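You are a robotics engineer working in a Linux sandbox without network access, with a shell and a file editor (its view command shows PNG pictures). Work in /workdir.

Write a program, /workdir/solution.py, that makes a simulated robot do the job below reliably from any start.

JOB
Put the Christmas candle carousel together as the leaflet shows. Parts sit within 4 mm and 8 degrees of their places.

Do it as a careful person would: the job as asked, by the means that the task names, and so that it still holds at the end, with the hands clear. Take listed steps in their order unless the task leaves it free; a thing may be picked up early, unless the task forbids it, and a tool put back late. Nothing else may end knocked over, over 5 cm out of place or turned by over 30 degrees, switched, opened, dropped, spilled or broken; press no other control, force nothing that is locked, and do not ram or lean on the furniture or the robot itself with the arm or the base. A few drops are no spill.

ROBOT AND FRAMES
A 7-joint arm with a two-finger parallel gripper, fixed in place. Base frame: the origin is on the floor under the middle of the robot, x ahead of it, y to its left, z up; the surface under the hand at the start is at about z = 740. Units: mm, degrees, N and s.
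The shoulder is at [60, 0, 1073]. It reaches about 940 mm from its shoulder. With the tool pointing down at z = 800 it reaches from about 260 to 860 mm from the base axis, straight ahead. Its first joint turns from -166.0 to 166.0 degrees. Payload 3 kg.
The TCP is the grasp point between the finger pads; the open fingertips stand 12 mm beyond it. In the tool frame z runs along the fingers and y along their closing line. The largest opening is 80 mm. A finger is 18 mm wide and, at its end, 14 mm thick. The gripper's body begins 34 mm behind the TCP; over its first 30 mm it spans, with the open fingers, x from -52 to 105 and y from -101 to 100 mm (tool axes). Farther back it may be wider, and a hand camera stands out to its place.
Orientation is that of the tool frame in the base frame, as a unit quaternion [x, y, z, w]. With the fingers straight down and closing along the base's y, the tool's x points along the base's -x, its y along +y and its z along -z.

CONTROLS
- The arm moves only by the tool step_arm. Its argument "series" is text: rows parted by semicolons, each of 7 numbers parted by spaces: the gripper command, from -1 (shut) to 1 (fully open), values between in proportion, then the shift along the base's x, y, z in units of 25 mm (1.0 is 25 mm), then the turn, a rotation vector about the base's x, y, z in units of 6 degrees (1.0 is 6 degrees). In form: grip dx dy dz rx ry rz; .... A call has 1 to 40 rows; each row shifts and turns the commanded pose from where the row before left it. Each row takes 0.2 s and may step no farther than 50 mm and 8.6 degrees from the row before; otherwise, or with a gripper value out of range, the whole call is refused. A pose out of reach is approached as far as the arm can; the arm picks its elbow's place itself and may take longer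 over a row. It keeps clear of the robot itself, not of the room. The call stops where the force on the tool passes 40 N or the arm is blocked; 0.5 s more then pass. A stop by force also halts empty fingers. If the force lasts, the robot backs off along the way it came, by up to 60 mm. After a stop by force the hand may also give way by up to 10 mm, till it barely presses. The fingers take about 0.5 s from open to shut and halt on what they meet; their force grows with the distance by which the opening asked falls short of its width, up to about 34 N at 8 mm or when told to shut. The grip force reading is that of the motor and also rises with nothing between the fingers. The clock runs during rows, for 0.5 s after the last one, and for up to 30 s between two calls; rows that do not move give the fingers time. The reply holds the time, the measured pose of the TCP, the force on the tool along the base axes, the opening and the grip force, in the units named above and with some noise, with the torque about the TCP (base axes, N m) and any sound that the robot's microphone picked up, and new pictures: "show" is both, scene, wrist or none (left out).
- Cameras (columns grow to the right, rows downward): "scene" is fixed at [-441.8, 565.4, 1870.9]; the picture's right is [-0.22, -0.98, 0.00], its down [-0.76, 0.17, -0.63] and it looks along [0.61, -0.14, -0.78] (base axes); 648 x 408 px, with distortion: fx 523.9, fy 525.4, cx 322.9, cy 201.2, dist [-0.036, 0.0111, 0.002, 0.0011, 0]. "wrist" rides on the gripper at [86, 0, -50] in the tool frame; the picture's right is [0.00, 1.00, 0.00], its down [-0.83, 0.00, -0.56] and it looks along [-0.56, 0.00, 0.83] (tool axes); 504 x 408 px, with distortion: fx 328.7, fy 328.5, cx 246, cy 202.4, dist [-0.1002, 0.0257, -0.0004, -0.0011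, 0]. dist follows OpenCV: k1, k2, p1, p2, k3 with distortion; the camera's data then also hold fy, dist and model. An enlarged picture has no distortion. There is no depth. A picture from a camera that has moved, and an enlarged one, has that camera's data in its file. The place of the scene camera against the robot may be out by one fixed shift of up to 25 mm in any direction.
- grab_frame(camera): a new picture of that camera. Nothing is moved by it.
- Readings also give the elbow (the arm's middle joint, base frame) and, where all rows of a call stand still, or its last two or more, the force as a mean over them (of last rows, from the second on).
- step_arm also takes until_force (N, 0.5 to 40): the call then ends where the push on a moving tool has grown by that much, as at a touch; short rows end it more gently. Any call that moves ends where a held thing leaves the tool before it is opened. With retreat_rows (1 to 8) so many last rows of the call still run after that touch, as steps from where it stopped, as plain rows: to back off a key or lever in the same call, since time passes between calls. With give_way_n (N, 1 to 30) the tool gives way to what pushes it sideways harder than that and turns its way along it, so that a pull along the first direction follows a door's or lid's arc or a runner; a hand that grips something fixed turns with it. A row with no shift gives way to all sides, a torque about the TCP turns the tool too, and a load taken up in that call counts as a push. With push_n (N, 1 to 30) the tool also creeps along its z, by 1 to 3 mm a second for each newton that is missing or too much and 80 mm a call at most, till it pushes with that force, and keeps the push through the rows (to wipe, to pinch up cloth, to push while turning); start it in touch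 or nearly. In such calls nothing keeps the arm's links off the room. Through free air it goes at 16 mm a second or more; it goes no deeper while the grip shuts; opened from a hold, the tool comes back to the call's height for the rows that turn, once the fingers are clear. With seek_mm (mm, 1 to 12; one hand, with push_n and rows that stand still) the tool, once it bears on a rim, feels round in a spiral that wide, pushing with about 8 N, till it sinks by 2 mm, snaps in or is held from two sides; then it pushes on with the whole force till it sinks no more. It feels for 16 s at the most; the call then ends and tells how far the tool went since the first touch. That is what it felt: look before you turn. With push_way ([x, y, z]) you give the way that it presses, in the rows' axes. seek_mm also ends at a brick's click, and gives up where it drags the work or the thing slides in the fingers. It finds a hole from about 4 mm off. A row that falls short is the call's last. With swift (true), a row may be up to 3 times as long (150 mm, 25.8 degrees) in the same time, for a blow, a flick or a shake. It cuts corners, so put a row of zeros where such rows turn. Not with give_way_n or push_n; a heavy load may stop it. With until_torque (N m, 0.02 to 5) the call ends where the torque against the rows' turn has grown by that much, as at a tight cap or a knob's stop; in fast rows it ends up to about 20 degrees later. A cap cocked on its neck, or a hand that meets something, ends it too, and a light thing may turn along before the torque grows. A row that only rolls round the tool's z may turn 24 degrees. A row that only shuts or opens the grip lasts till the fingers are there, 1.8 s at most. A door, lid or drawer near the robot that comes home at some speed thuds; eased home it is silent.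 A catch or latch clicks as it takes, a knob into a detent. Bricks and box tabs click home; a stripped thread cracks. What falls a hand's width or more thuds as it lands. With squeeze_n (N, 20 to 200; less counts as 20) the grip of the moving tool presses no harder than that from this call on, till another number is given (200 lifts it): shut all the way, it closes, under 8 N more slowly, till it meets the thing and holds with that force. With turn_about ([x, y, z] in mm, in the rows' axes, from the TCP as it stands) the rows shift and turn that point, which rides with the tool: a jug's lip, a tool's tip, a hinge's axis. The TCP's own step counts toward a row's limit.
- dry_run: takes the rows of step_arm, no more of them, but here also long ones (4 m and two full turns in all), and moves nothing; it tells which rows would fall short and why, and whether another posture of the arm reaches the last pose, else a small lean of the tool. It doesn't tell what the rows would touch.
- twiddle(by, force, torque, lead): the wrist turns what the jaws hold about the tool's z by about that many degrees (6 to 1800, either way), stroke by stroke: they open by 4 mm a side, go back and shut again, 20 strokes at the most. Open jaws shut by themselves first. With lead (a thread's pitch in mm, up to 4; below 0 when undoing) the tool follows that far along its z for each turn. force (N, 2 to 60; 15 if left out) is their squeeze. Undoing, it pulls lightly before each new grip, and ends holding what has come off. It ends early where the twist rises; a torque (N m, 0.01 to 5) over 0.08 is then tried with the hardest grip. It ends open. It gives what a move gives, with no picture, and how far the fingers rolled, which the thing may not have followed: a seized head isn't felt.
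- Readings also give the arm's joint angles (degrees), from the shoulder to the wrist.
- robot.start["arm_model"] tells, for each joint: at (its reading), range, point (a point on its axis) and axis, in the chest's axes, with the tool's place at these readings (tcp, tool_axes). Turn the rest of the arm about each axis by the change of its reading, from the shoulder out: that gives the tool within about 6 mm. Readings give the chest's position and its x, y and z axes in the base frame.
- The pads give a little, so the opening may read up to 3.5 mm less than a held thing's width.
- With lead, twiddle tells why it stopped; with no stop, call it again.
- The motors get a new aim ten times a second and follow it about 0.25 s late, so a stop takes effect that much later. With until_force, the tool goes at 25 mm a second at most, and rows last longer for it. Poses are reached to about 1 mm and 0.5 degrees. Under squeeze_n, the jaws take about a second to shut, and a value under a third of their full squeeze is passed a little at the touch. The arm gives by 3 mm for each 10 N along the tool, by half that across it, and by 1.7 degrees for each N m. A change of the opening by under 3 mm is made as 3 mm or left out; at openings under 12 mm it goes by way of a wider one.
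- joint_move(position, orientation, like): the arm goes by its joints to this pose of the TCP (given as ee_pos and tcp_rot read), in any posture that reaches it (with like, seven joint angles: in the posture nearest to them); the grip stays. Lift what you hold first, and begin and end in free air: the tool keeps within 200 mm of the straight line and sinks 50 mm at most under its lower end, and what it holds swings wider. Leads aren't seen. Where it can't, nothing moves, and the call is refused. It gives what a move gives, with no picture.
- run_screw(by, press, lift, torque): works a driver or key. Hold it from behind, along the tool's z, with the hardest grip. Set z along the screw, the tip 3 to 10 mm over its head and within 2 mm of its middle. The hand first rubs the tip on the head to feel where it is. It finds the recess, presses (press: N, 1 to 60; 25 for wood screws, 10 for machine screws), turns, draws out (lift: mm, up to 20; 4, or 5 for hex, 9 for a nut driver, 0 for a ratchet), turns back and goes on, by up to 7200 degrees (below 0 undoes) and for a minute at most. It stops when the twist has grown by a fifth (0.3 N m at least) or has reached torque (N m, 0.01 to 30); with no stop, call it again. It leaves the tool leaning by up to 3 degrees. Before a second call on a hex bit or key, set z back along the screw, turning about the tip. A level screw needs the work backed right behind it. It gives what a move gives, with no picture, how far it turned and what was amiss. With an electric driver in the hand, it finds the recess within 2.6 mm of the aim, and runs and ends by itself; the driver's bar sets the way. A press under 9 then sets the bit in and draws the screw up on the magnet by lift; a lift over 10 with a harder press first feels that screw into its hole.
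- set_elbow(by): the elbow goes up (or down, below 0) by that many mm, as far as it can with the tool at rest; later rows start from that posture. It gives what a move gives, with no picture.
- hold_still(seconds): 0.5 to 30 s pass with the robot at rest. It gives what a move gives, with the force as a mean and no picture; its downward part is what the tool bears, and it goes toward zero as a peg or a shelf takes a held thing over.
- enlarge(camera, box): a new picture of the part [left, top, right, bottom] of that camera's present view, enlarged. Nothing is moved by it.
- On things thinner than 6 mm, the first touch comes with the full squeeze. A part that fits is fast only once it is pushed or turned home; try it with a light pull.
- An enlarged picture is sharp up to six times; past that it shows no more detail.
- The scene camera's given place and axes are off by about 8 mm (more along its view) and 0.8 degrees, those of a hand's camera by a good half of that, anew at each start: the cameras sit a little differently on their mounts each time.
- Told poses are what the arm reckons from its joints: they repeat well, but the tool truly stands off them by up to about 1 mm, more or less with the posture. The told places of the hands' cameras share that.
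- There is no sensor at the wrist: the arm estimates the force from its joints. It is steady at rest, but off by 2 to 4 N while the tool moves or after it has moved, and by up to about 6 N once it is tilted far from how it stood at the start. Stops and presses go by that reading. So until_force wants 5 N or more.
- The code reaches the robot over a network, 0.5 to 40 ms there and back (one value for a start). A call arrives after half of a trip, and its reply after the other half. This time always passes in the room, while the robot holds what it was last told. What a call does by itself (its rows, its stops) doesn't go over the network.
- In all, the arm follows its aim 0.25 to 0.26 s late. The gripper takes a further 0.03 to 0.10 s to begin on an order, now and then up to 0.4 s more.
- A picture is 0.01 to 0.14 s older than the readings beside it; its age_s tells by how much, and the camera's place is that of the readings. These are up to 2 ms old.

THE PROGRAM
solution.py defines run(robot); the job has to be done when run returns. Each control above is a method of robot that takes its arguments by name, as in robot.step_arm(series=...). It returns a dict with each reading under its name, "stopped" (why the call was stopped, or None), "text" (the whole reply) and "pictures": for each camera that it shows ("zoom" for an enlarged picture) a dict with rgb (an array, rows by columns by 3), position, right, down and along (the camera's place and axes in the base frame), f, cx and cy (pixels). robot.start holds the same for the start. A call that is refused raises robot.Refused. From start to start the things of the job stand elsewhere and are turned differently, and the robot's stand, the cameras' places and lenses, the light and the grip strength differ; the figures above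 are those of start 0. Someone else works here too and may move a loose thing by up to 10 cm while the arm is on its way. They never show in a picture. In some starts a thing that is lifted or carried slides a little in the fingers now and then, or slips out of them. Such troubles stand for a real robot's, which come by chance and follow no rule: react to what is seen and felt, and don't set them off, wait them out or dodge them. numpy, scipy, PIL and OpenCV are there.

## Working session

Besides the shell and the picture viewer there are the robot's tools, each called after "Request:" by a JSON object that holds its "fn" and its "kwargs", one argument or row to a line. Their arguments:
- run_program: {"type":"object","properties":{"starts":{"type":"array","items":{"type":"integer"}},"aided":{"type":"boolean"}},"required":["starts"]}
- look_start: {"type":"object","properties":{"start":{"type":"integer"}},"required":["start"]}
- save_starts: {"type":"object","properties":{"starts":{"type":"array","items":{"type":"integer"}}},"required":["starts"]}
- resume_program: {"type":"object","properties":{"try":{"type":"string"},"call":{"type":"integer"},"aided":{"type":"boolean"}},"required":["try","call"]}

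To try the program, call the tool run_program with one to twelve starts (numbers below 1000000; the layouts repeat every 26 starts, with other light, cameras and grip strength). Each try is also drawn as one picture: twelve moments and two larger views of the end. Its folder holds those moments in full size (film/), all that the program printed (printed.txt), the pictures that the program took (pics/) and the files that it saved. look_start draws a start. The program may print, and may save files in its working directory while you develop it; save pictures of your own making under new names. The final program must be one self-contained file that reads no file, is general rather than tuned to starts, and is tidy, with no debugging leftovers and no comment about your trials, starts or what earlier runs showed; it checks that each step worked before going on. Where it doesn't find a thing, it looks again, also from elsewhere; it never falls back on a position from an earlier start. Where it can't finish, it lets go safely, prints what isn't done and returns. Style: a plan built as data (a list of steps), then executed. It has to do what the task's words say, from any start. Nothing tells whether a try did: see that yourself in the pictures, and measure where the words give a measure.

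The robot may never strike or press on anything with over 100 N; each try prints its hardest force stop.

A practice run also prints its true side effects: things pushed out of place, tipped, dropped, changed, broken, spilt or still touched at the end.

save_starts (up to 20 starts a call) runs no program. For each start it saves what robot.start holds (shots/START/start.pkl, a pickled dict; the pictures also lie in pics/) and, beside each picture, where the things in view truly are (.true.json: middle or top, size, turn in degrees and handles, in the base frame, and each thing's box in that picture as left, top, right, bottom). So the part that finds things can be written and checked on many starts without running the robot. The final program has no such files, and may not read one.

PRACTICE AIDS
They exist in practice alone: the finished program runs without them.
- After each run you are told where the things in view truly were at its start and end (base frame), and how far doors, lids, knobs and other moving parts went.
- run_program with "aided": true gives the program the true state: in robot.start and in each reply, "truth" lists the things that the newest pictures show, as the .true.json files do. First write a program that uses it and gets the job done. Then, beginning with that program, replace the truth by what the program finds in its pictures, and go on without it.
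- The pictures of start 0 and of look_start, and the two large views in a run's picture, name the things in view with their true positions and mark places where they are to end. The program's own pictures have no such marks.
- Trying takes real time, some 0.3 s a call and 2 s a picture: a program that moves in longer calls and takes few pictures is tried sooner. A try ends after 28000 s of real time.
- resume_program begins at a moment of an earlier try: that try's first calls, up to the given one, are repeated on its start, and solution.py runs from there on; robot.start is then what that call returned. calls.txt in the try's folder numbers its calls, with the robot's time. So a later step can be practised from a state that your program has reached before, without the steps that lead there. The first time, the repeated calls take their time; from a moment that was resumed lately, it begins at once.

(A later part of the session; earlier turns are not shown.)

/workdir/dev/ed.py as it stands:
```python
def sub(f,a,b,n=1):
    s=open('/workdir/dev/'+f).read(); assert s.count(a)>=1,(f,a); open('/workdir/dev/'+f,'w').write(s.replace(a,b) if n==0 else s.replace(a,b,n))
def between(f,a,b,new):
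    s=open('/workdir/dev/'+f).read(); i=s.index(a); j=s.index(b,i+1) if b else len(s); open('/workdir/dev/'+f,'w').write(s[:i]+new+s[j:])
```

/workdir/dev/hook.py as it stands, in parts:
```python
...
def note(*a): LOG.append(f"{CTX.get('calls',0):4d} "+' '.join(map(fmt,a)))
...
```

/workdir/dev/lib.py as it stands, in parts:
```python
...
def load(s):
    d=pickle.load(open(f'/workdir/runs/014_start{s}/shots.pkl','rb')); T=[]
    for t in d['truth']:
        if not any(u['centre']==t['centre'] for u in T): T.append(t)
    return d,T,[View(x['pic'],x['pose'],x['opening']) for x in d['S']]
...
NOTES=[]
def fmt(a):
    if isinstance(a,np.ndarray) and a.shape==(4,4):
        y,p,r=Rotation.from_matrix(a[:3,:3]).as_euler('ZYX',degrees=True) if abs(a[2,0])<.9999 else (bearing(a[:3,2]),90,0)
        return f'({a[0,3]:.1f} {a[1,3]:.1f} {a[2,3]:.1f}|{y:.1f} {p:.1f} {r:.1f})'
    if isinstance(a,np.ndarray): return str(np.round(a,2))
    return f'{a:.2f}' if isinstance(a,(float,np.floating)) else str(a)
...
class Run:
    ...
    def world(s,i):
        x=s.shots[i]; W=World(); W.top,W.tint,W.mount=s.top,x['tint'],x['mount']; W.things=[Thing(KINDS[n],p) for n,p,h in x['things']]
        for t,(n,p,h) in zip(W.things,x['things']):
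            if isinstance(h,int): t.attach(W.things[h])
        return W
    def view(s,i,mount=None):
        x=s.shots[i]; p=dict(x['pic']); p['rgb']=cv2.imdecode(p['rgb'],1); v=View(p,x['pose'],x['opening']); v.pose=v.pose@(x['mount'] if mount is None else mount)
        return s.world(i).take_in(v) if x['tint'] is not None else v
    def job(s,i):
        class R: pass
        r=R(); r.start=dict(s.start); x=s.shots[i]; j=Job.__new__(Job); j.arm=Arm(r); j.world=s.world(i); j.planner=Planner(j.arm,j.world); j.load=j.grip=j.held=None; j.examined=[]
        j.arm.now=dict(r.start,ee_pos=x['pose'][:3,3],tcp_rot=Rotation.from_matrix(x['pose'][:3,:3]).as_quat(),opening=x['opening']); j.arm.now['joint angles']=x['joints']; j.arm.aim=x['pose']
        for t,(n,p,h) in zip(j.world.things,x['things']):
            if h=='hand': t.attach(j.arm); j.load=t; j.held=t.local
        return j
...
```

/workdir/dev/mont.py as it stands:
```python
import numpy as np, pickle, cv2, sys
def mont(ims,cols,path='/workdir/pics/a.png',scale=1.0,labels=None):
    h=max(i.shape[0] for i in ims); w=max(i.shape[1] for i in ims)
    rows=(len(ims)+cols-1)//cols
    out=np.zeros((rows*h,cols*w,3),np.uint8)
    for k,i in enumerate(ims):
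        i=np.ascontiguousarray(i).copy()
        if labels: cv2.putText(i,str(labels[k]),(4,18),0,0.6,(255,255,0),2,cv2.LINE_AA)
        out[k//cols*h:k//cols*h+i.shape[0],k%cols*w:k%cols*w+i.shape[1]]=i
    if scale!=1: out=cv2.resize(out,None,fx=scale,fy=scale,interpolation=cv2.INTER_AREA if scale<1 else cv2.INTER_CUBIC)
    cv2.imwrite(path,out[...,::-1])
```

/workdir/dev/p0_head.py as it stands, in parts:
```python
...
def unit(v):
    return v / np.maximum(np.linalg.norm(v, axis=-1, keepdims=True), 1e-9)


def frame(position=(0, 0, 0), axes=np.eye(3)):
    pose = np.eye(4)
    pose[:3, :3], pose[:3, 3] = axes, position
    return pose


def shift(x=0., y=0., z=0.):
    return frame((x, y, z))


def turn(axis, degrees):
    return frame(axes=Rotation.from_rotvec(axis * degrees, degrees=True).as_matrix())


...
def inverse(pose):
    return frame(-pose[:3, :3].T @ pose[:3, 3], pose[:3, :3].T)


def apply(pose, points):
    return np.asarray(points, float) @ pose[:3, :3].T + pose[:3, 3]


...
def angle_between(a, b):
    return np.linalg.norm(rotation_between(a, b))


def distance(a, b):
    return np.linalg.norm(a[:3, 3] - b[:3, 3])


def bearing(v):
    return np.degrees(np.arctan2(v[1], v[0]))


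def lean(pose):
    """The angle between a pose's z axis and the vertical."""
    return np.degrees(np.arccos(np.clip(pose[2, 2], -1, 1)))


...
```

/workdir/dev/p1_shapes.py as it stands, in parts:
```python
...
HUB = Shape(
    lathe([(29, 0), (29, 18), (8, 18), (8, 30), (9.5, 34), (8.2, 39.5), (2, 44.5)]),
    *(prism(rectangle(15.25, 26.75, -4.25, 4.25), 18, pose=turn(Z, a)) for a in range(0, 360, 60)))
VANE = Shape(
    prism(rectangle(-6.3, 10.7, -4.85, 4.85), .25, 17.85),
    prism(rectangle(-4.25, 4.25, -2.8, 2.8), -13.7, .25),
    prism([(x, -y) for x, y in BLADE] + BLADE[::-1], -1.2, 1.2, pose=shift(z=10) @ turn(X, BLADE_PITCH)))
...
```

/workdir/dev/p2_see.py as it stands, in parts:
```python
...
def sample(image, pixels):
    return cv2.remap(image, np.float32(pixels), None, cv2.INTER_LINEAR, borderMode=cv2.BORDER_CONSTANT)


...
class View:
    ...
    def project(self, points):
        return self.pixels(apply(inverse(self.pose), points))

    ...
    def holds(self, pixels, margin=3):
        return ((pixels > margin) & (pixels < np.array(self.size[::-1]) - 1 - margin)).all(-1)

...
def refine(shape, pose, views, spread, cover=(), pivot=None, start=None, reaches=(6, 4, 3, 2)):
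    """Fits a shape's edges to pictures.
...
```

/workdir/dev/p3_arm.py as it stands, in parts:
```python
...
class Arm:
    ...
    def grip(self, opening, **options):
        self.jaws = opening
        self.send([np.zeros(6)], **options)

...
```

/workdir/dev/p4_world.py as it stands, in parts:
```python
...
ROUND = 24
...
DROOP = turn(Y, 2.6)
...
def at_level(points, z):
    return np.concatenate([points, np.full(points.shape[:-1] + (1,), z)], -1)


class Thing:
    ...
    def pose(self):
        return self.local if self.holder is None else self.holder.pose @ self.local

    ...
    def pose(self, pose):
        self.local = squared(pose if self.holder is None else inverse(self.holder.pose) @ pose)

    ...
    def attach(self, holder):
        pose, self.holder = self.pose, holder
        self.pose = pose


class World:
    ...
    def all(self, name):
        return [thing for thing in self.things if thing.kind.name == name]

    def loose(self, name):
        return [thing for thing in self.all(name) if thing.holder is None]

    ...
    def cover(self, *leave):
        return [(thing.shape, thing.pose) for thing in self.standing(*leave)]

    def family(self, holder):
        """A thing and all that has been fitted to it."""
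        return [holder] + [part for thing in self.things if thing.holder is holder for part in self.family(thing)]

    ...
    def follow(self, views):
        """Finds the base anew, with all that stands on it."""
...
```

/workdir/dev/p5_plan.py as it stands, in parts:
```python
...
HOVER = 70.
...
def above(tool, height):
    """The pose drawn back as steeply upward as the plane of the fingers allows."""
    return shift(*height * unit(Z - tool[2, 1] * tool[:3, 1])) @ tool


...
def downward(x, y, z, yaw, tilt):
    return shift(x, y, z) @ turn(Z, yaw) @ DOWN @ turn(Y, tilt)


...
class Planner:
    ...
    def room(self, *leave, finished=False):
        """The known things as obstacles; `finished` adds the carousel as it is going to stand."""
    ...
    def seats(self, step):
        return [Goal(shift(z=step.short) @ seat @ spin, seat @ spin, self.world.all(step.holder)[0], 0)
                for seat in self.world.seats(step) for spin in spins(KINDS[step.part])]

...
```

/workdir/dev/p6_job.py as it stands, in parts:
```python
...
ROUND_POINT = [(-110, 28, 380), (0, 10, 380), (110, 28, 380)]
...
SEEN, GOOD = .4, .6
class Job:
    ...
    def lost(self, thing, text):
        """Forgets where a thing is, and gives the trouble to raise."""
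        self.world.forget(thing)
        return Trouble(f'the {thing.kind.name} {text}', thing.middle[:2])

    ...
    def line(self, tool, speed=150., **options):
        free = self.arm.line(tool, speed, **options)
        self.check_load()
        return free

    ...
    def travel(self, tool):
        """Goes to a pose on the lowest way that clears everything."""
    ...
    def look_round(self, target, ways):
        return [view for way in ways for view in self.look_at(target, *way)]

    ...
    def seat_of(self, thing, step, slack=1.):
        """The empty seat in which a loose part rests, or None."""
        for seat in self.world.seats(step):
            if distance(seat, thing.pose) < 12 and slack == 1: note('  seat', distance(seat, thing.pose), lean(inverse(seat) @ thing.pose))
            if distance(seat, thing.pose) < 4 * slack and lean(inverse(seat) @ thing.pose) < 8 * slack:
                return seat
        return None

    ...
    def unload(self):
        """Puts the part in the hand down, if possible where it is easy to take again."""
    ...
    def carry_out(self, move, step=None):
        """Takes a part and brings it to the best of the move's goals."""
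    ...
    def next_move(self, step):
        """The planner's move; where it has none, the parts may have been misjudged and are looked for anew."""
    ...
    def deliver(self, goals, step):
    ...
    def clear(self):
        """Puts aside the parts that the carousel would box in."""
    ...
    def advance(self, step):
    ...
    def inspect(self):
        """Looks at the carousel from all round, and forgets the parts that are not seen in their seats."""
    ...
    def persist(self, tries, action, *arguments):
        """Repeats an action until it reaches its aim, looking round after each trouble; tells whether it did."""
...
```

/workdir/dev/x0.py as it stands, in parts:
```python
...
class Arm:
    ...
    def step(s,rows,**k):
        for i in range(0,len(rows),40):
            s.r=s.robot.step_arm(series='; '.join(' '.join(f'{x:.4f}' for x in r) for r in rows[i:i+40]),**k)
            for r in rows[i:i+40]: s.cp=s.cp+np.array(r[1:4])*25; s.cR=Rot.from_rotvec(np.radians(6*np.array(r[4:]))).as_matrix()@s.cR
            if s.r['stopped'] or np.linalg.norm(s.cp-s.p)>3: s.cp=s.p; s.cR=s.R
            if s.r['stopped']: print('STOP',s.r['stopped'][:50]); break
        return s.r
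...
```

View /workdir/runs/028_start117/film.png

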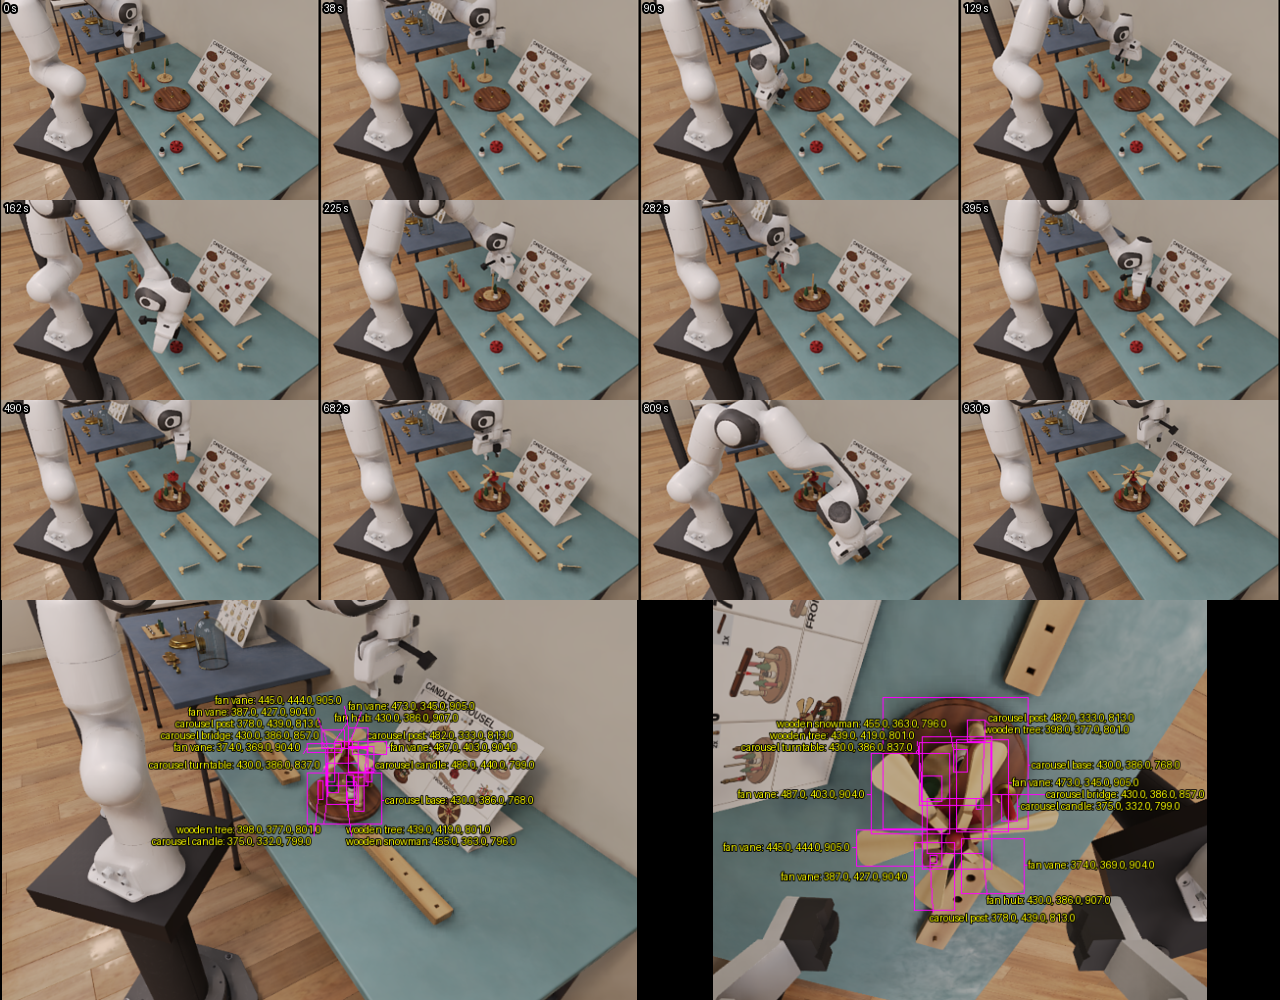

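```bash
cd /workdir/dev; sed -n 40,90p lib.py; cat ins.py
```

```text
    return out
def topview(W,hl=(),k=.6,tools=()):
    im=np.full((int(1100*k),int(1600*k),3),40,np.uint8); px=lambda p:np.c_[(950-p[:,1])*k,(1050-p[:,0])*k].astype(int)
    for t in W.things:
        for u in px(t.cloud): cv2.circle(im,tuple(u),0,(255,80,80) if t in hl else (200,200,160) if t.holder is None else (120,200,255),-1)
    for T,o in tools:
        for b in hand(o): cv2.polylines(im,[cv2.convexHull(px(apply(T,list(product(*b)))))],True,(0,255,0))
    cv2.circle(im,tuple(px(np.array([[60,0]]))[0]),int(796*k),(90,90,90)); cv2.circle(im,tuple(px(np.array([[60,0]]))[0]),5,(255,255,0))
    return im
class Run:
    def __init__(s,name):
        import glob
        s.dir=glob.glob(f'/workdir/runs/{name}')[0]; d=pickle.load(open(s.dir+'/shots.pkl','rb')); s.shots=d['shots']; s.top=d['top']; s.start=d['start']
        for f in sorted(glob.glob(s.dir+'/shots?.pkl')): s.shots+=pickle.load(open(f,'rb'))
    def world(s,i):
        x=s.shots[i]; W=World(); W.top,W.tint,W.mount=s.top,x['tint'],x['mount']; W.things=[Thing(KINDS[n],p) for n,p,h in x['things']]
        for t,(n,p,h) in zip(W.things,x['things']):
            if isinstance(h,int): t.attach(W.things[h])
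        return W
    def view(s,i,mount=None):
        x=s.shots[i]; p=dict(x['pic']); p['rgb']=cv2.imdecode(p['rgb'],1); v=View(p,x['pose'],x['opening']); v.pose=v.pose@(x['mount'] if mount is None else mount)
        return s.world(i).take_in(v) if x['tint'] is not None else v
    def job(s,i):
        class R: pass
        r=R(); r.start=dict(s.start); x=s.shots[i]; j=Job.__new__(Job); j.arm=Arm(r); j.world=s.world(i); j.planner=Planner(j.arm,j.world); j.load=j.grip=j.held=None; j.examined=[]
        j.arm.now=dict(r.start,ee_pos=x['pose'][:3,3],tcp_rot=Rotation.from_matrix(x['pose'][:3,:3]).as_quat(),opening=x['opening']); j.arm.now['joint angles']=x['joints']; j.arm.aim=x['pose']
        for t,(n,p,h) in zip(j.world.things,x['things']):
            if h=='hand': t.attach(j.arm); j.load=t; j.held=t.local
        return j
    def show(s,idx,k=1.3,cols=3,over=True):
        mont([(draw(s.view(i),s.world(i).cover() if over else [],k))[::-1,::-1] for i in idx],cols,labels=list(idx))
def at(name,calls,k=1.2):
    r=Run(name); out=[]
    for c in calls:
        i=min(range(len(r.shots)),key=lambda i:abs(r.shots[i]['call']-c)); j=r.job(i)
        im=draw(r.view(i),[(t.shape,t.pose) for t in j.world.things],k)[::-1,::-1].copy(); cv2.putText(im,f'{name[4:]} #{i} c{r.shots[i]["call"]}',(4,16),0,.55,(255,255,0),2); out.append(im)
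    return out
import glob,re,sys,numpy as np
from collections import defaultdict
D=defaultdict(list); odd=[]
for f in sorted(sum((glob.glob(f'/workdir/runs/{g}/log.txt') for g in sys.argv[1:]),[])):
    L=open(f).read().split('\n'); kind=None
    for i,l in enumerate(L):
        w=l.split()
        if len(w)>2 and w[1]=='move': kind=w[2]
        if len(w)>2 and w[1]=='inserted':
            m=re.findall(r'\[([^\]]*)\]',l); nud=np.array(m[0].split(),float); F=np.array(m[1].split(),float); r=float(w[2])
            seat=next((x.split()[2:4] for x in L[i+1:i+14] if ' seat ' in x and 'TROUBLE' not in x),['nan','nan'])
            D[kind].append((r,F[2],np.hypot(*F[:2]),np.abs(nud).max()>0,float(seat[0]),float(seat[1])))
            if kind=='vane' and (abs(r)>1.2 or nud.any()) : odd.append(f"{f.split('/')[3]}:{w[0]} r{r} n{nud} F{F} seat{seat}")
for k,v in D.items():
    v=np.array(v); print(k,len(v),'res',np.percentile(v[:,0],[0,5,50,95,100]).round(1),'fz',np.percentile(v[:,1],[0,5,50,95,100]).round(1),'nudged',int(v[:,3].sum()),'seat',np.nanpercentile(v[:,4],[50,95,100]).round(1),np.nanpercentile(v[:,5],[50,95,100]).round(1))
print('\n'.join(odd[:40]))
```

```bash
cd /workdir/dev; cat > fin.py <<'E'
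from lib import *
import glob
for name in sorted(glob.glob('/workdir/runs/'+sys.argv[1])):
    r=Run(name.split('/')[-1]); n=len(r.shots); W=r.world(n-1); views=[r.view(i) for i in range(n-3,n)]
    W.follow(views); hub,=W.all('hub'); base,=W.all('base')
    f=refine(HUB,hub.pose,views,[2,2,2,3,3,3],W.cover(hub)); out=[]
    for v in [t for t in W.things if t.holder is hub]:
        g=refine(VANE,v.pose,views,[2,2,3,4,4,4],W.cover(v),frame(v.pose[:3,3]),reaches=(6,4,3,2,2))
        out.append(f'{apply(g.pose,(37.5,0,2.5))[2]:.1f}/{np.degrees(np.arcsin(g.pose[2,0])):+.0f}/{g.pose[2,3]-902.6:+.1f}')
    print(name[-3:],f'hub z{f.pose[2,3]:.1f} l{lean(f.pose):.1f}',' '.join(out))
E
python3 fin.py '028*'
```

```text
112 hub z884.0 l0.8 902.8/-3/-0.5 902.5/-3/-1.0 902.6/-3/-0.5 903.0/-3/-0.2 902.6/-3/-0.6 902.4/-3/-0.9
113 hub z884.8 l0.6 903.0/-2/-0.5 903.3/-3/+0.1 903.5/-3/+0.4 903.3/-3/-0.0 903.4/-3/+0.3 903.3/-3/-0.1
114 hub z884.8 l0.2 903.1/-3/-0.1 903.5/-3/+0.3 904.0/-3/+0.6 903.4/-3/+0.0 903.4/-2/-0.1 903.3/-3/+0.2
115 hub z884.8 l0.7 903.1/-2/-0.4 903.0/-3/-0.2 903.0/-3/-0.3 903.3/-3/+0.1 904.9/-3/+2.0 902.8/-3/-0.2
116 hub z884.5 l0.2 903.0/-3/-0.3 903.1/-3/-0.0 905.3/-4/+3.0 903.4/-3/+0.1 903.0/-3/-0.3 903.3/-3/+0.0
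117 hub z885.4 l0.7 904.7/-3/+1.5 903.6/-3/+0.2 903.6/-3/+0.3 903.8/-3/+0.8 904.2/-2/+0.7 904.0/-3/+1.1
118 hub z884.1 l0.6 903.0/-3/-0.2 902.9/-3/-0.2 903.0/-3/+0.1 903.3/-3/+0.1 903.1/-3/-0.3 903.0/-2/-0.6
119 hub z884.7 l1.0 906.2/-5/+4.4 903.0/-2/-0.5 903.2/-2/-0.4 903.0/-3/-0.2 902.9/-3/-0.5 903.3/-3/-0.0
120 hub z885.0 l1.1 903.9/-3/+0.7 903.5/-3/+0.6 903.6/-3/+0.2 903.3/-2/-0.3 903.1/-2/-0.4 903.5/-3/+0.2
121 hub z884.4 l0.5 902.9/-3/-0.4 903.3/-3/-0.1 903.2/-3/+0.2 903.0/-3/-0.4 902.8/-3/-0.6 903.1/-3/-0.3
122 hub z885.1 l1.4 903.2/-3/-0.1 903.4/-2/-0.2 903.5/-3/+0.1 905.9/-4/+3.3 902.8/-3/-0.3 903.1/-3/-0.2
123 hub z885.8 l0.7 907.8/-6/+6.4 904.1/-3/+0.8 904.4/-3/+1.2 904.1/-2/+0.5 904.3/-3/+1.3 903.9/-3/+0.6
```

```bash
cd /workdir/dev; cat > fin2.py <<'E'
from lib import *
for name in sys.argv[1:]:
    r=Run(name); n=len(r.shots); W=r.world(n-1); hub,=W.all('hub'); views=[r.view(i) for i in range(n-3,n)]; W.follow(views)
    vs=[t for t in W.things if t.holder is hub]
    hs=[refine(VANE,v.pose,views,[2,2,3,4,4,4],W.cover(v),frame(v.pose[:3,3]),reaches=(6,4,3,2,2)).pose[2,3] for v in vs]
    hi=vs[int(np.argmax(hs))]; print(name,'high',fmt(hi.pose),max(hs))
    for i in range(n):
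        Wi=r.world(i); c=[t for t in Wi.all('vane') if distance(t.pose,hi.pose)<12]
        if not c: continue
        t=c[0]; v=r.view(i)
        if r.shots[i]['things'][Wi.things.index(t)][2]=='hand': continue
        fs=[refine(VANE,shift(z=h)@t.pose,[v],[1,1,2,2,3,3],Wi.cover(t),frame(t.pose[:3,3]),reaches=(6,4,3,2,2)) for h in (0,3,6)]
        f=max(fs,key=lambda f:f.support)
        if f.count>60: print('  ',i,r.shots[i]['call'],'n',len([t for t in Wi.all('vane') if t.holder is not None]),fmt(f.pose),f'{f.support:.2f} {f.count}', [round(x.support,2) for x in fs])
E
python3 fin2.py 028_start123 028_start119 028_start122 028_start116 028_start115
```

```text
028_start123 high (423.1 503.3 903.7|79.5 2.3 -0.0) 908.9843803912476
   145 802 n 5 (422.4 504.0 910.5|79.4 -1.3 0.4) 0.70 184 [np.float64(0.61), np.float64(0.68), np.float64(0.7)]
   146 806 n 6 (423.2 503.8 909.1|80.3 4.6 2.6) 0.85 139 [np.float64(0.57), np.float64(0.85), np.float64(0.85)]
   147 809 n 6 (423.1 503.5 908.9|79.5 5.1 2.0) 0.76 126 [np.float64(0.7), np.float64(0.75), np.float64(0.76)]
   148 812 n 6 (422.5 504.1 907.8|79.0 4.7 1.7) 0.82 122 [np.float64(0.81), np.float64(0.81), np.float64(0.82)]
028_start119 high (434.6 416.5 902.4|78.3 2.4 0.1) 906.9635836451652
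   123 700 n 5 (433.8 415.9 901.4|78.6 0.2 1.1) 0.62 185 [np.float64(0.62), np.float64(0.59), np.float64(0.6)]
   124 704 n 6 (434.1 416.9 908.5|79.0 4.4 1.7) 0.75 143 [np.float64(0.5), np.float64(0.75), np.float64(0.75)]
   125 707 n 6 (434.6 416.2 908.1|78.5 4.7 1.9) 0.72 131 [np.float64(0.69), np.float64(0.71), np.float64(0.72)]
   126 710 n 6 (434.5 416.8 906.9|77.6 4.3 1.9) 0.83 127 [np.float64(0.82), np.float64(0.83), np.float64(0.83)]
028_start122 high (467.6 342.2 902.8|142.1 2.2 -0.0) 905.9176046417598
   106 580 n 4 (467.7 342.2 905.5|142.5 2.8 -2.5) 0.60 157 [np.float64(0.55), np.float64(0.6), np.float64(0.5)]
   112 620 n 5 (468.2 342.4 906.3|142.0 5.7 -1.3) 0.75 189 [np.float64(0.75), np.float64(0.75), np.float64(0.75)]
   113 623 n 5 (467.9 341.8 906.1|141.9 5.7 -1.1) 0.82 190 [np.float64(0.54), np.float64(0.82), np.float64(0.75)]
   114 630 n 5 (467.9 342.0 906.1|141.7 4.1 -0.3) 0.75 200 [np.float64(0.73), np.float64(0.75), np.float64(0.74)]
   115 634 n 6 (467.5 342.8 908.5|142.3 4.9 -1.8) 0.78 148 [np.float64(0.73), np.float64(0.77), np.float64(0.78)]
   116 637 n 6 (467.8 341.6 908.1|142.2 3.6 -0.2) 0.76 134 [np.float64(0.74), np.float64(0.75), np.float64(0.76)]
   117 640 n 6 (468.4 341.9 907.6|142.5 3.5 -0.6) 0.59 111 [np.float64(0.58), np.float64(0.58), np.float64(0.59)]
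028_start116 high (548.7 340.6 902.4|-44.3 2.7 -0.1) 905.6184808503037
   121 658 n 4 (550.3 340.6 906.3|-44.7 3.6 3.6) 0.70 257 [np.float64(0.68), np.float64(0.7), np.float64(0.7)]
   127 697 n 5 (548.6 340.2 906.8|-44.7 5.6 2.3) 0.83 211 [np.float64(0.82), np.float64(0.82), np.float64(0.83)]
   128 700 n 5 (548.7 340.2 906.6|-44.3 6.1 2.5) 0.80 164 [np.float64(0.75), np.float64(0.77), np.float64(0.8)]
   129 707 n 5 (548.4 340.7 907.4|-44.0 5.6 0.9) 0.85 236 [np.float64(0.84), np.float64(0.84), np.float64(0.85)]
   130 711 n 6 (548.5 340.8 906.7|-44.3 4.6 0.0) 0.81 105 [np.float64(0.79), np.float64(0.8), np.float64(0.81)]
   131 714 n 6 (548.6 340.6 907.5|-44.5 4.2 -0.1) 0.83 127 [np.float64(0.83), np.float64(0.82), np.float64(0.83)]
   132 717 n 6 (549.5 340.5 907.3|-44.2 4.7 -0.7) 0.79 145 [np.float64(0.77), np.float64(0.79), np.float64(0.79)]
028_start115 high (421.0 401.7 902.6|-46.1 2.4 0.1) 904.5951499806364
   124 695 n 4 (421.4 401.0 906.2|-45.5 4.1 1.4) 0.63 211 [np.float64(0.63), np.float64(0.63), np.float64(0.63)]
   130 733 n 5 (420.8 400.4 907.5|-46.2 4.4 3.8) 0.86 199 [np.float64(0.78), np.float64(0.83), np.float64(0.86)]
   131 736 n 5 (421.0 400.6 906.0|-46.4 3.9 3.7) 0.79 160 [np.float64(0.73), np.float64(0.79), np.float64(0.67)]
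   132 743 n 5 (420.5 401.3 907.3|-45.6 4.9 1.6) 0.82 221 [np.float64(0.78), np.float64(0.79), np.float64(0.82)]
   133 747 n 6 (420.8 401.4 904.0|-46.0 3.1 0.6) 0.73 105 [np.float64(0.73), np.float64(0.73), np.float64(0.69)]
   134 750 n 6 (420.7 401.8 905.0|-46.6 2.2 -0.6) 0.83 128 [np.float64(0.82), np.float64(0.83), np.float64(0.83)]
   135 753 n 6 (421.3 401.4 906.0|-46.0 3.4 0.3) 0.73 147 [np.float64(0.72), np.float64(0.73), np.float64(0.73)]
```

```bash
cd /workdir/dev; mkdir -p old7; cp p?_*.py old7/; cat > e_tmp.py <<'E'
from ed import sub, between
f='p6_job.py'
between(f,"    def seat_of(self, thing, step, slack=1.):","    def unload(self):",'''    def seat_of(self, thing, step):
        """The empty seat in which a loose part rests, or None; a vane has yet to be pressed home."""
        slack = 3 if thing.shape is VANE else 1
        for seat in self.world.seats(step):
            if distance(seat, thing.pose) < 12: note('  seat', distance(seat, thing.pose), lean(inverse(seat) @ thing.pose))
            if distance(seat, thing.pose) < 4 * slack and lean(inverse(seat) @ thing.pose) < 8 * slack:
                return seat
        return None

    def press(self, vane, seat):
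        """Pushes a vane home with the shut fingers, since the weight of its blade can wedge it in the slot."""
        arm, (hub,) = self.arm, self.world.all('hub')
        tools = [seat @ downward(4, 0, 29.5, yaw, 0) for yaw in (0, 180)]
        costs = self.planner.room(*self.world.family(hub), vane).costs(tools, 0)
        tool = tools[np.argmin(costs + [angle_between(tool, arm.aim) / 60 for tool in tools])]
        arm.grip(0, squeeze_n=20)
        self.travel(above(tool, 40))
        self.line(above(tool, 16))
        for force in (6, 12):
            self.line(tool, 15, until_force=force)
            short = arm.pose[2, 3] - tool[2, 3]
            note('  press', short, np.array(arm.now['ft_force']))
            if short < 1.5:
                break
        self.line(above(tool, HOVER), 60)
        if short > 4:
            raise self.lost(vane, 'does not go home')

    def fix(self, thing, step, seat):
        """Makes a part that rests in a seat a part of its holder."""
        if thing.shape is VANE:
            self.press(thing, seat)
            thing.pose = seat @ DROOP
        else:
            thing.pose = seat @ turn(Z, bearing((inverse(seat) @ thing.pose)[:3, 0]))
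        thing.attach(self.world.all(step.holder)[0])
        print(f'Fitted: {step.part}')

''')
between(f,"    def advance(self, step):","    def inspect(self):",'''    def advance(self, step):
        """Fills the seats of one step of the leaflet."""
        if self.load:
            self.deliver(self.planner.seats(step) if self.load.kind.name == step.part else [], step)
            return False
        for thing in self.world.loose(step.part):
            seat = self.seat_of(thing, step)
            if seat is not None:
                self.fix(thing, step, seat)
        if not self.world.seats(step):
            return True
        self.carry_out(self.next_move(step), step)
        return False

''')
between(f,"    def inspect(self):","    def persist(",'''    def inspect(self):
        """Looks at the carousel from all round; forgets parts that are not seen, and frees vanes that stand high."""
        world, (base,) = self.world, self.world.all('base')
        views = self.look_round(base.middle + 70 * Z, ROUND_POINT)
        world.follow(views)
        for thing in world.family(base)[1:]:
            spread = [2, 2, 3, 4, 4, 4] if thing.shape is VANE else [5, 5, 0, 0, 0, 6 * (thing.kind.fold != ROUND)]
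            fit = refine(thing.shape, thing.pose, views, spread, world.cover(thing), frame(thing.pose[:3, 3]))
            note('inspect', thing.kind.name, fit.support, fit.count, fit.pose[2, 3] - thing.pose[2, 3])
            if fit.count > 60 and fit.support < .3 and world.family(thing) == [thing]:
                world.things.remove(thing)
            elif fit.support > GOOD and fit.pose[2, 3] > thing.pose[2, 3] + 3:
                thing.attach(None)
        return True

''')
E
cat ed.py; python3 e_tmp.py; grep -n "seat_of" p6_job.py; grep -h inspect ../runs/028*/log.txt | awk '{print $3,$4}' | sort | awk '{if(!($1 in m)){m[$1]=$2;print}}'
```

```text
def sub(f,a,b,n=1):
    s=open('/workdir/dev/'+f).read(); assert s.count(a)>=1,(f,a); open('/workdir/dev/'+f,'w').write(s.replace(a,b) if n==0 else s.replace(a,b,n))
def between(f,a,b,new):
    s=open('/workdir/dev/'+f).read(); i=s.index(a); j=s.index(b,i+1) if b else len(s); open('/workdir/dev/'+f,'w').write(s[:i]+new+s[j:])
328:        if not (self.sight_fitted(thing, views) and self.seat_of(thing, step) is not None):
334:    def seat_of(self, thing, step):
430:            seat = self.seat_of(thing, step)
bridge 0.64
candle 0.61
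hub 0.59
post 0.60
snowman 0.59
tree 0.58
turntable 0.75
vane 0.58
```

```bash
cd /workdir/dev; cat > e_tmp.py <<'E'
from ed import sub, between
f='p6_job.py'
between(f,"    def fix(self, thing, step, seat):","    def unload(self):",'''    def fix(self, thing, step, seat):
        """Makes a part that rests in a seat a part of its holder."""
        if thing.shape is VANE and not self.load:
            self.press(thing, seat)
        yaw = bearing((inverse(seat) @ thing.pose)[:3, 0])
        thing.pose = seat @ (DROOP if thing.shape is VANE else turn(Z, yaw))
        thing.attach(self.world.all(step.holder)[0])
        print(f'Fitted: {step.part}')

''')
between(f,"    def advance(self, step):","    def inspect(self):",'''    def advance(self, step):
        """Fills the seats of one step of the leaflet."""
        for thing in self.world.loose(step.part):
            seat = self.seat_of(thing, step)
            if seat is not None:
                self.fix(thing, step, seat)
        if self.load:
            self.deliver(self.planner.seats(step) if self.load.kind.name == step.part else [], step)
        elif self.world.seats(step):
            self.carry_out(self.next_move(step), step)
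        else:
            return True
        return False

''')
between(f,"    def inspect(self):","    def persist(",'''    def inspect(self):
        """Looks at the carousel from all round; forgets parts that are not seen, and frees vanes that stand high."""
        world, (base,) = self.world, self.world.all('base')
        views = self.look_round(base.middle + 70 * Z, ROUND_POINT)
        world.follow(views)
        for thing in world.family(base)[1:]:
            fit = refine(thing.shape, thing.pose, views, [2, 2, 3, 4, 4, 4], world.cover(thing), thing.pose)
            note('inspect', thing.kind.name, fit.support, fit.count, fit.pose[2, 3] - thing.pose[2, 3])
            if fit.count > 60 and fit.support < .3 and world.family(thing) == [thing]:
                world.things.remove(thing)
            elif thing.shape is VANE and fit.support > GOOD and fit.pose[2, 3] > thing.pose[2, 3] + 3:
                thing.attach(None)
        return True

''')
E
python3 e_tmp.py; cat > fin3.py <<'E'
from lib import *
import glob
from collections import defaultdict
D=defaultdict(list)
for name in sorted(glob.glob('/workdir/runs/'+sys.argv[1])):
    r=Run(name.split('/')[-1]); n=len(r.shots); j=r.job(n-1); views=[r.view(i) for i in range(n-3,n)]
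    j.look_round=lambda *a: views; NOTES.clear(); j.inspect()
    L=[l.split() for l in NOTES if l.startswith('inspect')]
    for l in L: D[l[1]].append((float(l[2]),float(l[4])))
    print(name[-3:],[l[4] for l in L if l[1]=='vane'],'loose',len(j.world.loose('vane')),len(j.world.things))
for k,v in D.items(): v=np.array(v); print(k,v.min(0),v.max(0))
E
python3 fin3.py '028*'
```

```text
112 ['0.01', '-0.35', '-0.00', '0.26', '-0.05', '-0.25'] loose 0 20
113 ['-0.72', '-0.09', '0.14', '-0.30', '0.05', '-0.29'] loose 0 20
114 ['-0.13', '0.07', '0.37', '-0.20', '-0.24', '0.10'] loose 0 20
115 ['-0.26', '0.03', '-0.22', '0.00', '1.91', '-0.12'] loose 0 20
116 ['-0.20', '0.20', '3.19', '0.24', '-0.21', '0.07'] loose 1 20
117 ['1.06', '-0.16', '-0.04', '0.48', '0.32', '0.68'] loose 0 20
118 ['-0.33', '-0.30', '0.08', '0.05', '-0.44', '-0.60'] loose 0 20
119 ['4.52', '-0.12', '-0.24', '0.02', '-0.20', '0.25'] loose 1 20
120 ['0.52', '0.51', '0.17', '-0.33', '-0.49', '0.15'] loose 0 20
121 ['0.06', '0.33', '0.58', '0.12', '-0.24', '0.05'] loose 0 20
122 ['-0.08', '-0.31', '-0.08', '3.14', '-0.29', '-0.13'] loose 1 20
123 ['5.32', '0.01', '0.17', '-0.40', '0.37', '-0.51'] loose 1 20
bridge [ 0.65 -1.06] [ 0.8  -0.12]
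turntable [ 0.76 -1.26] [0.88 0.2 ]
tree [ 0.57 -2.1 ] [0.77 0.43]
snowman [ 0.7  -1.52] [0.85 0.53]
hub [ 0.62 -0.87] [0.73 0.27]
vane [ 0.64 -0.72] [0.84 5.32]
candle [ 0.62 -0.99] [0.89 1.78]
post [ 0.61 -1.43] [0.76 0.9 ]
```

```bash
cd /workdir/dev; python3 - <<'E'
from ed import sub
sub('p6_job.py',"thing.pose[2, 3] + 3:","thing.pose[2, 3] + 2.5:")
E
ls ../runs | head -20 | tr '\n' ' '; ls ../runs/001*/ ../runs/001*/pics ../runs/002*/ ../runs/002*/pics | head -60 | tr '\n' ' '; ls ../pics
```

```text
003_start0 004_start1 005_start1 006_start1 007_start1 008_start0 009_start1 010_start1 011_start1 012_start1 013_start1 014_start0 014_start10 014_start12 014_start17 014_start22 014_start24 014_start3 014_start5 015_start22 a.png
b.png
m0.png
m1.pngls: cannot access '../runs/001*/': No such file or directory
ls: cannot access '../runs/001*/pics': No such file or directory
ls: cannot access '../runs/002*/': No such file or directory
ls: cannot access '../runs/002*/pics': No such file or directory
```

```bash
cd /workdir/dev; ls ../runs/003_start0 ../runs/003_start0/pics | tr '\n' ' '; python3 - <<'E'
from lib import *
r=Run('028_start117'); W=r.world(len(r.shots)-1); lf,=W.all('leaflet')
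best=None
P=lf.pose@shift(z=5)@turn(X,60)
g=np.dstack(np.meshgrid(np.arange(-210,210,.35),np.arange(297,0,-.35),[0.]))
g=np.stack([*np.meshgrid(np.arange(-210,210,.35),np.arange(297,0,-.35)),],-1); g=at_level(g,0.)
acc=np.zeros(g.shape); res=np.zeros(g.shape[:2])
for i in range(len(r.shots)):
    if r.shots[i]['tint'] is None: continue
    v=r.view(i); w=apply(P,g); px=v.project(w); d=np.linalg.norm(w[::20,::20]-v.eye,axis=2).mean()
    cos=np.abs(unit(w-v.eye)@P[:3,2]); q=cos/np.linalg.norm(w-v.eye,axis=2)*v.holds(px)*(sample(np.float32(v.clear),px)>.9)*(apply(inverse(v.pose),w)[...,2]>10)
    if q.max()==0: continue
    m=q>res; acc[m]=sample(v.rgb,px)[m]; res[m]=q[m]
cv2.imwrite('/workdir/pics/a.png',acc[...,::-1].astype(np.uint8))
E
```

```text
../runs/003_start0: calls.txt film.png printed.txt solution.py ls: cannot access '../runs/003_start0/pics': No such file or directory
```

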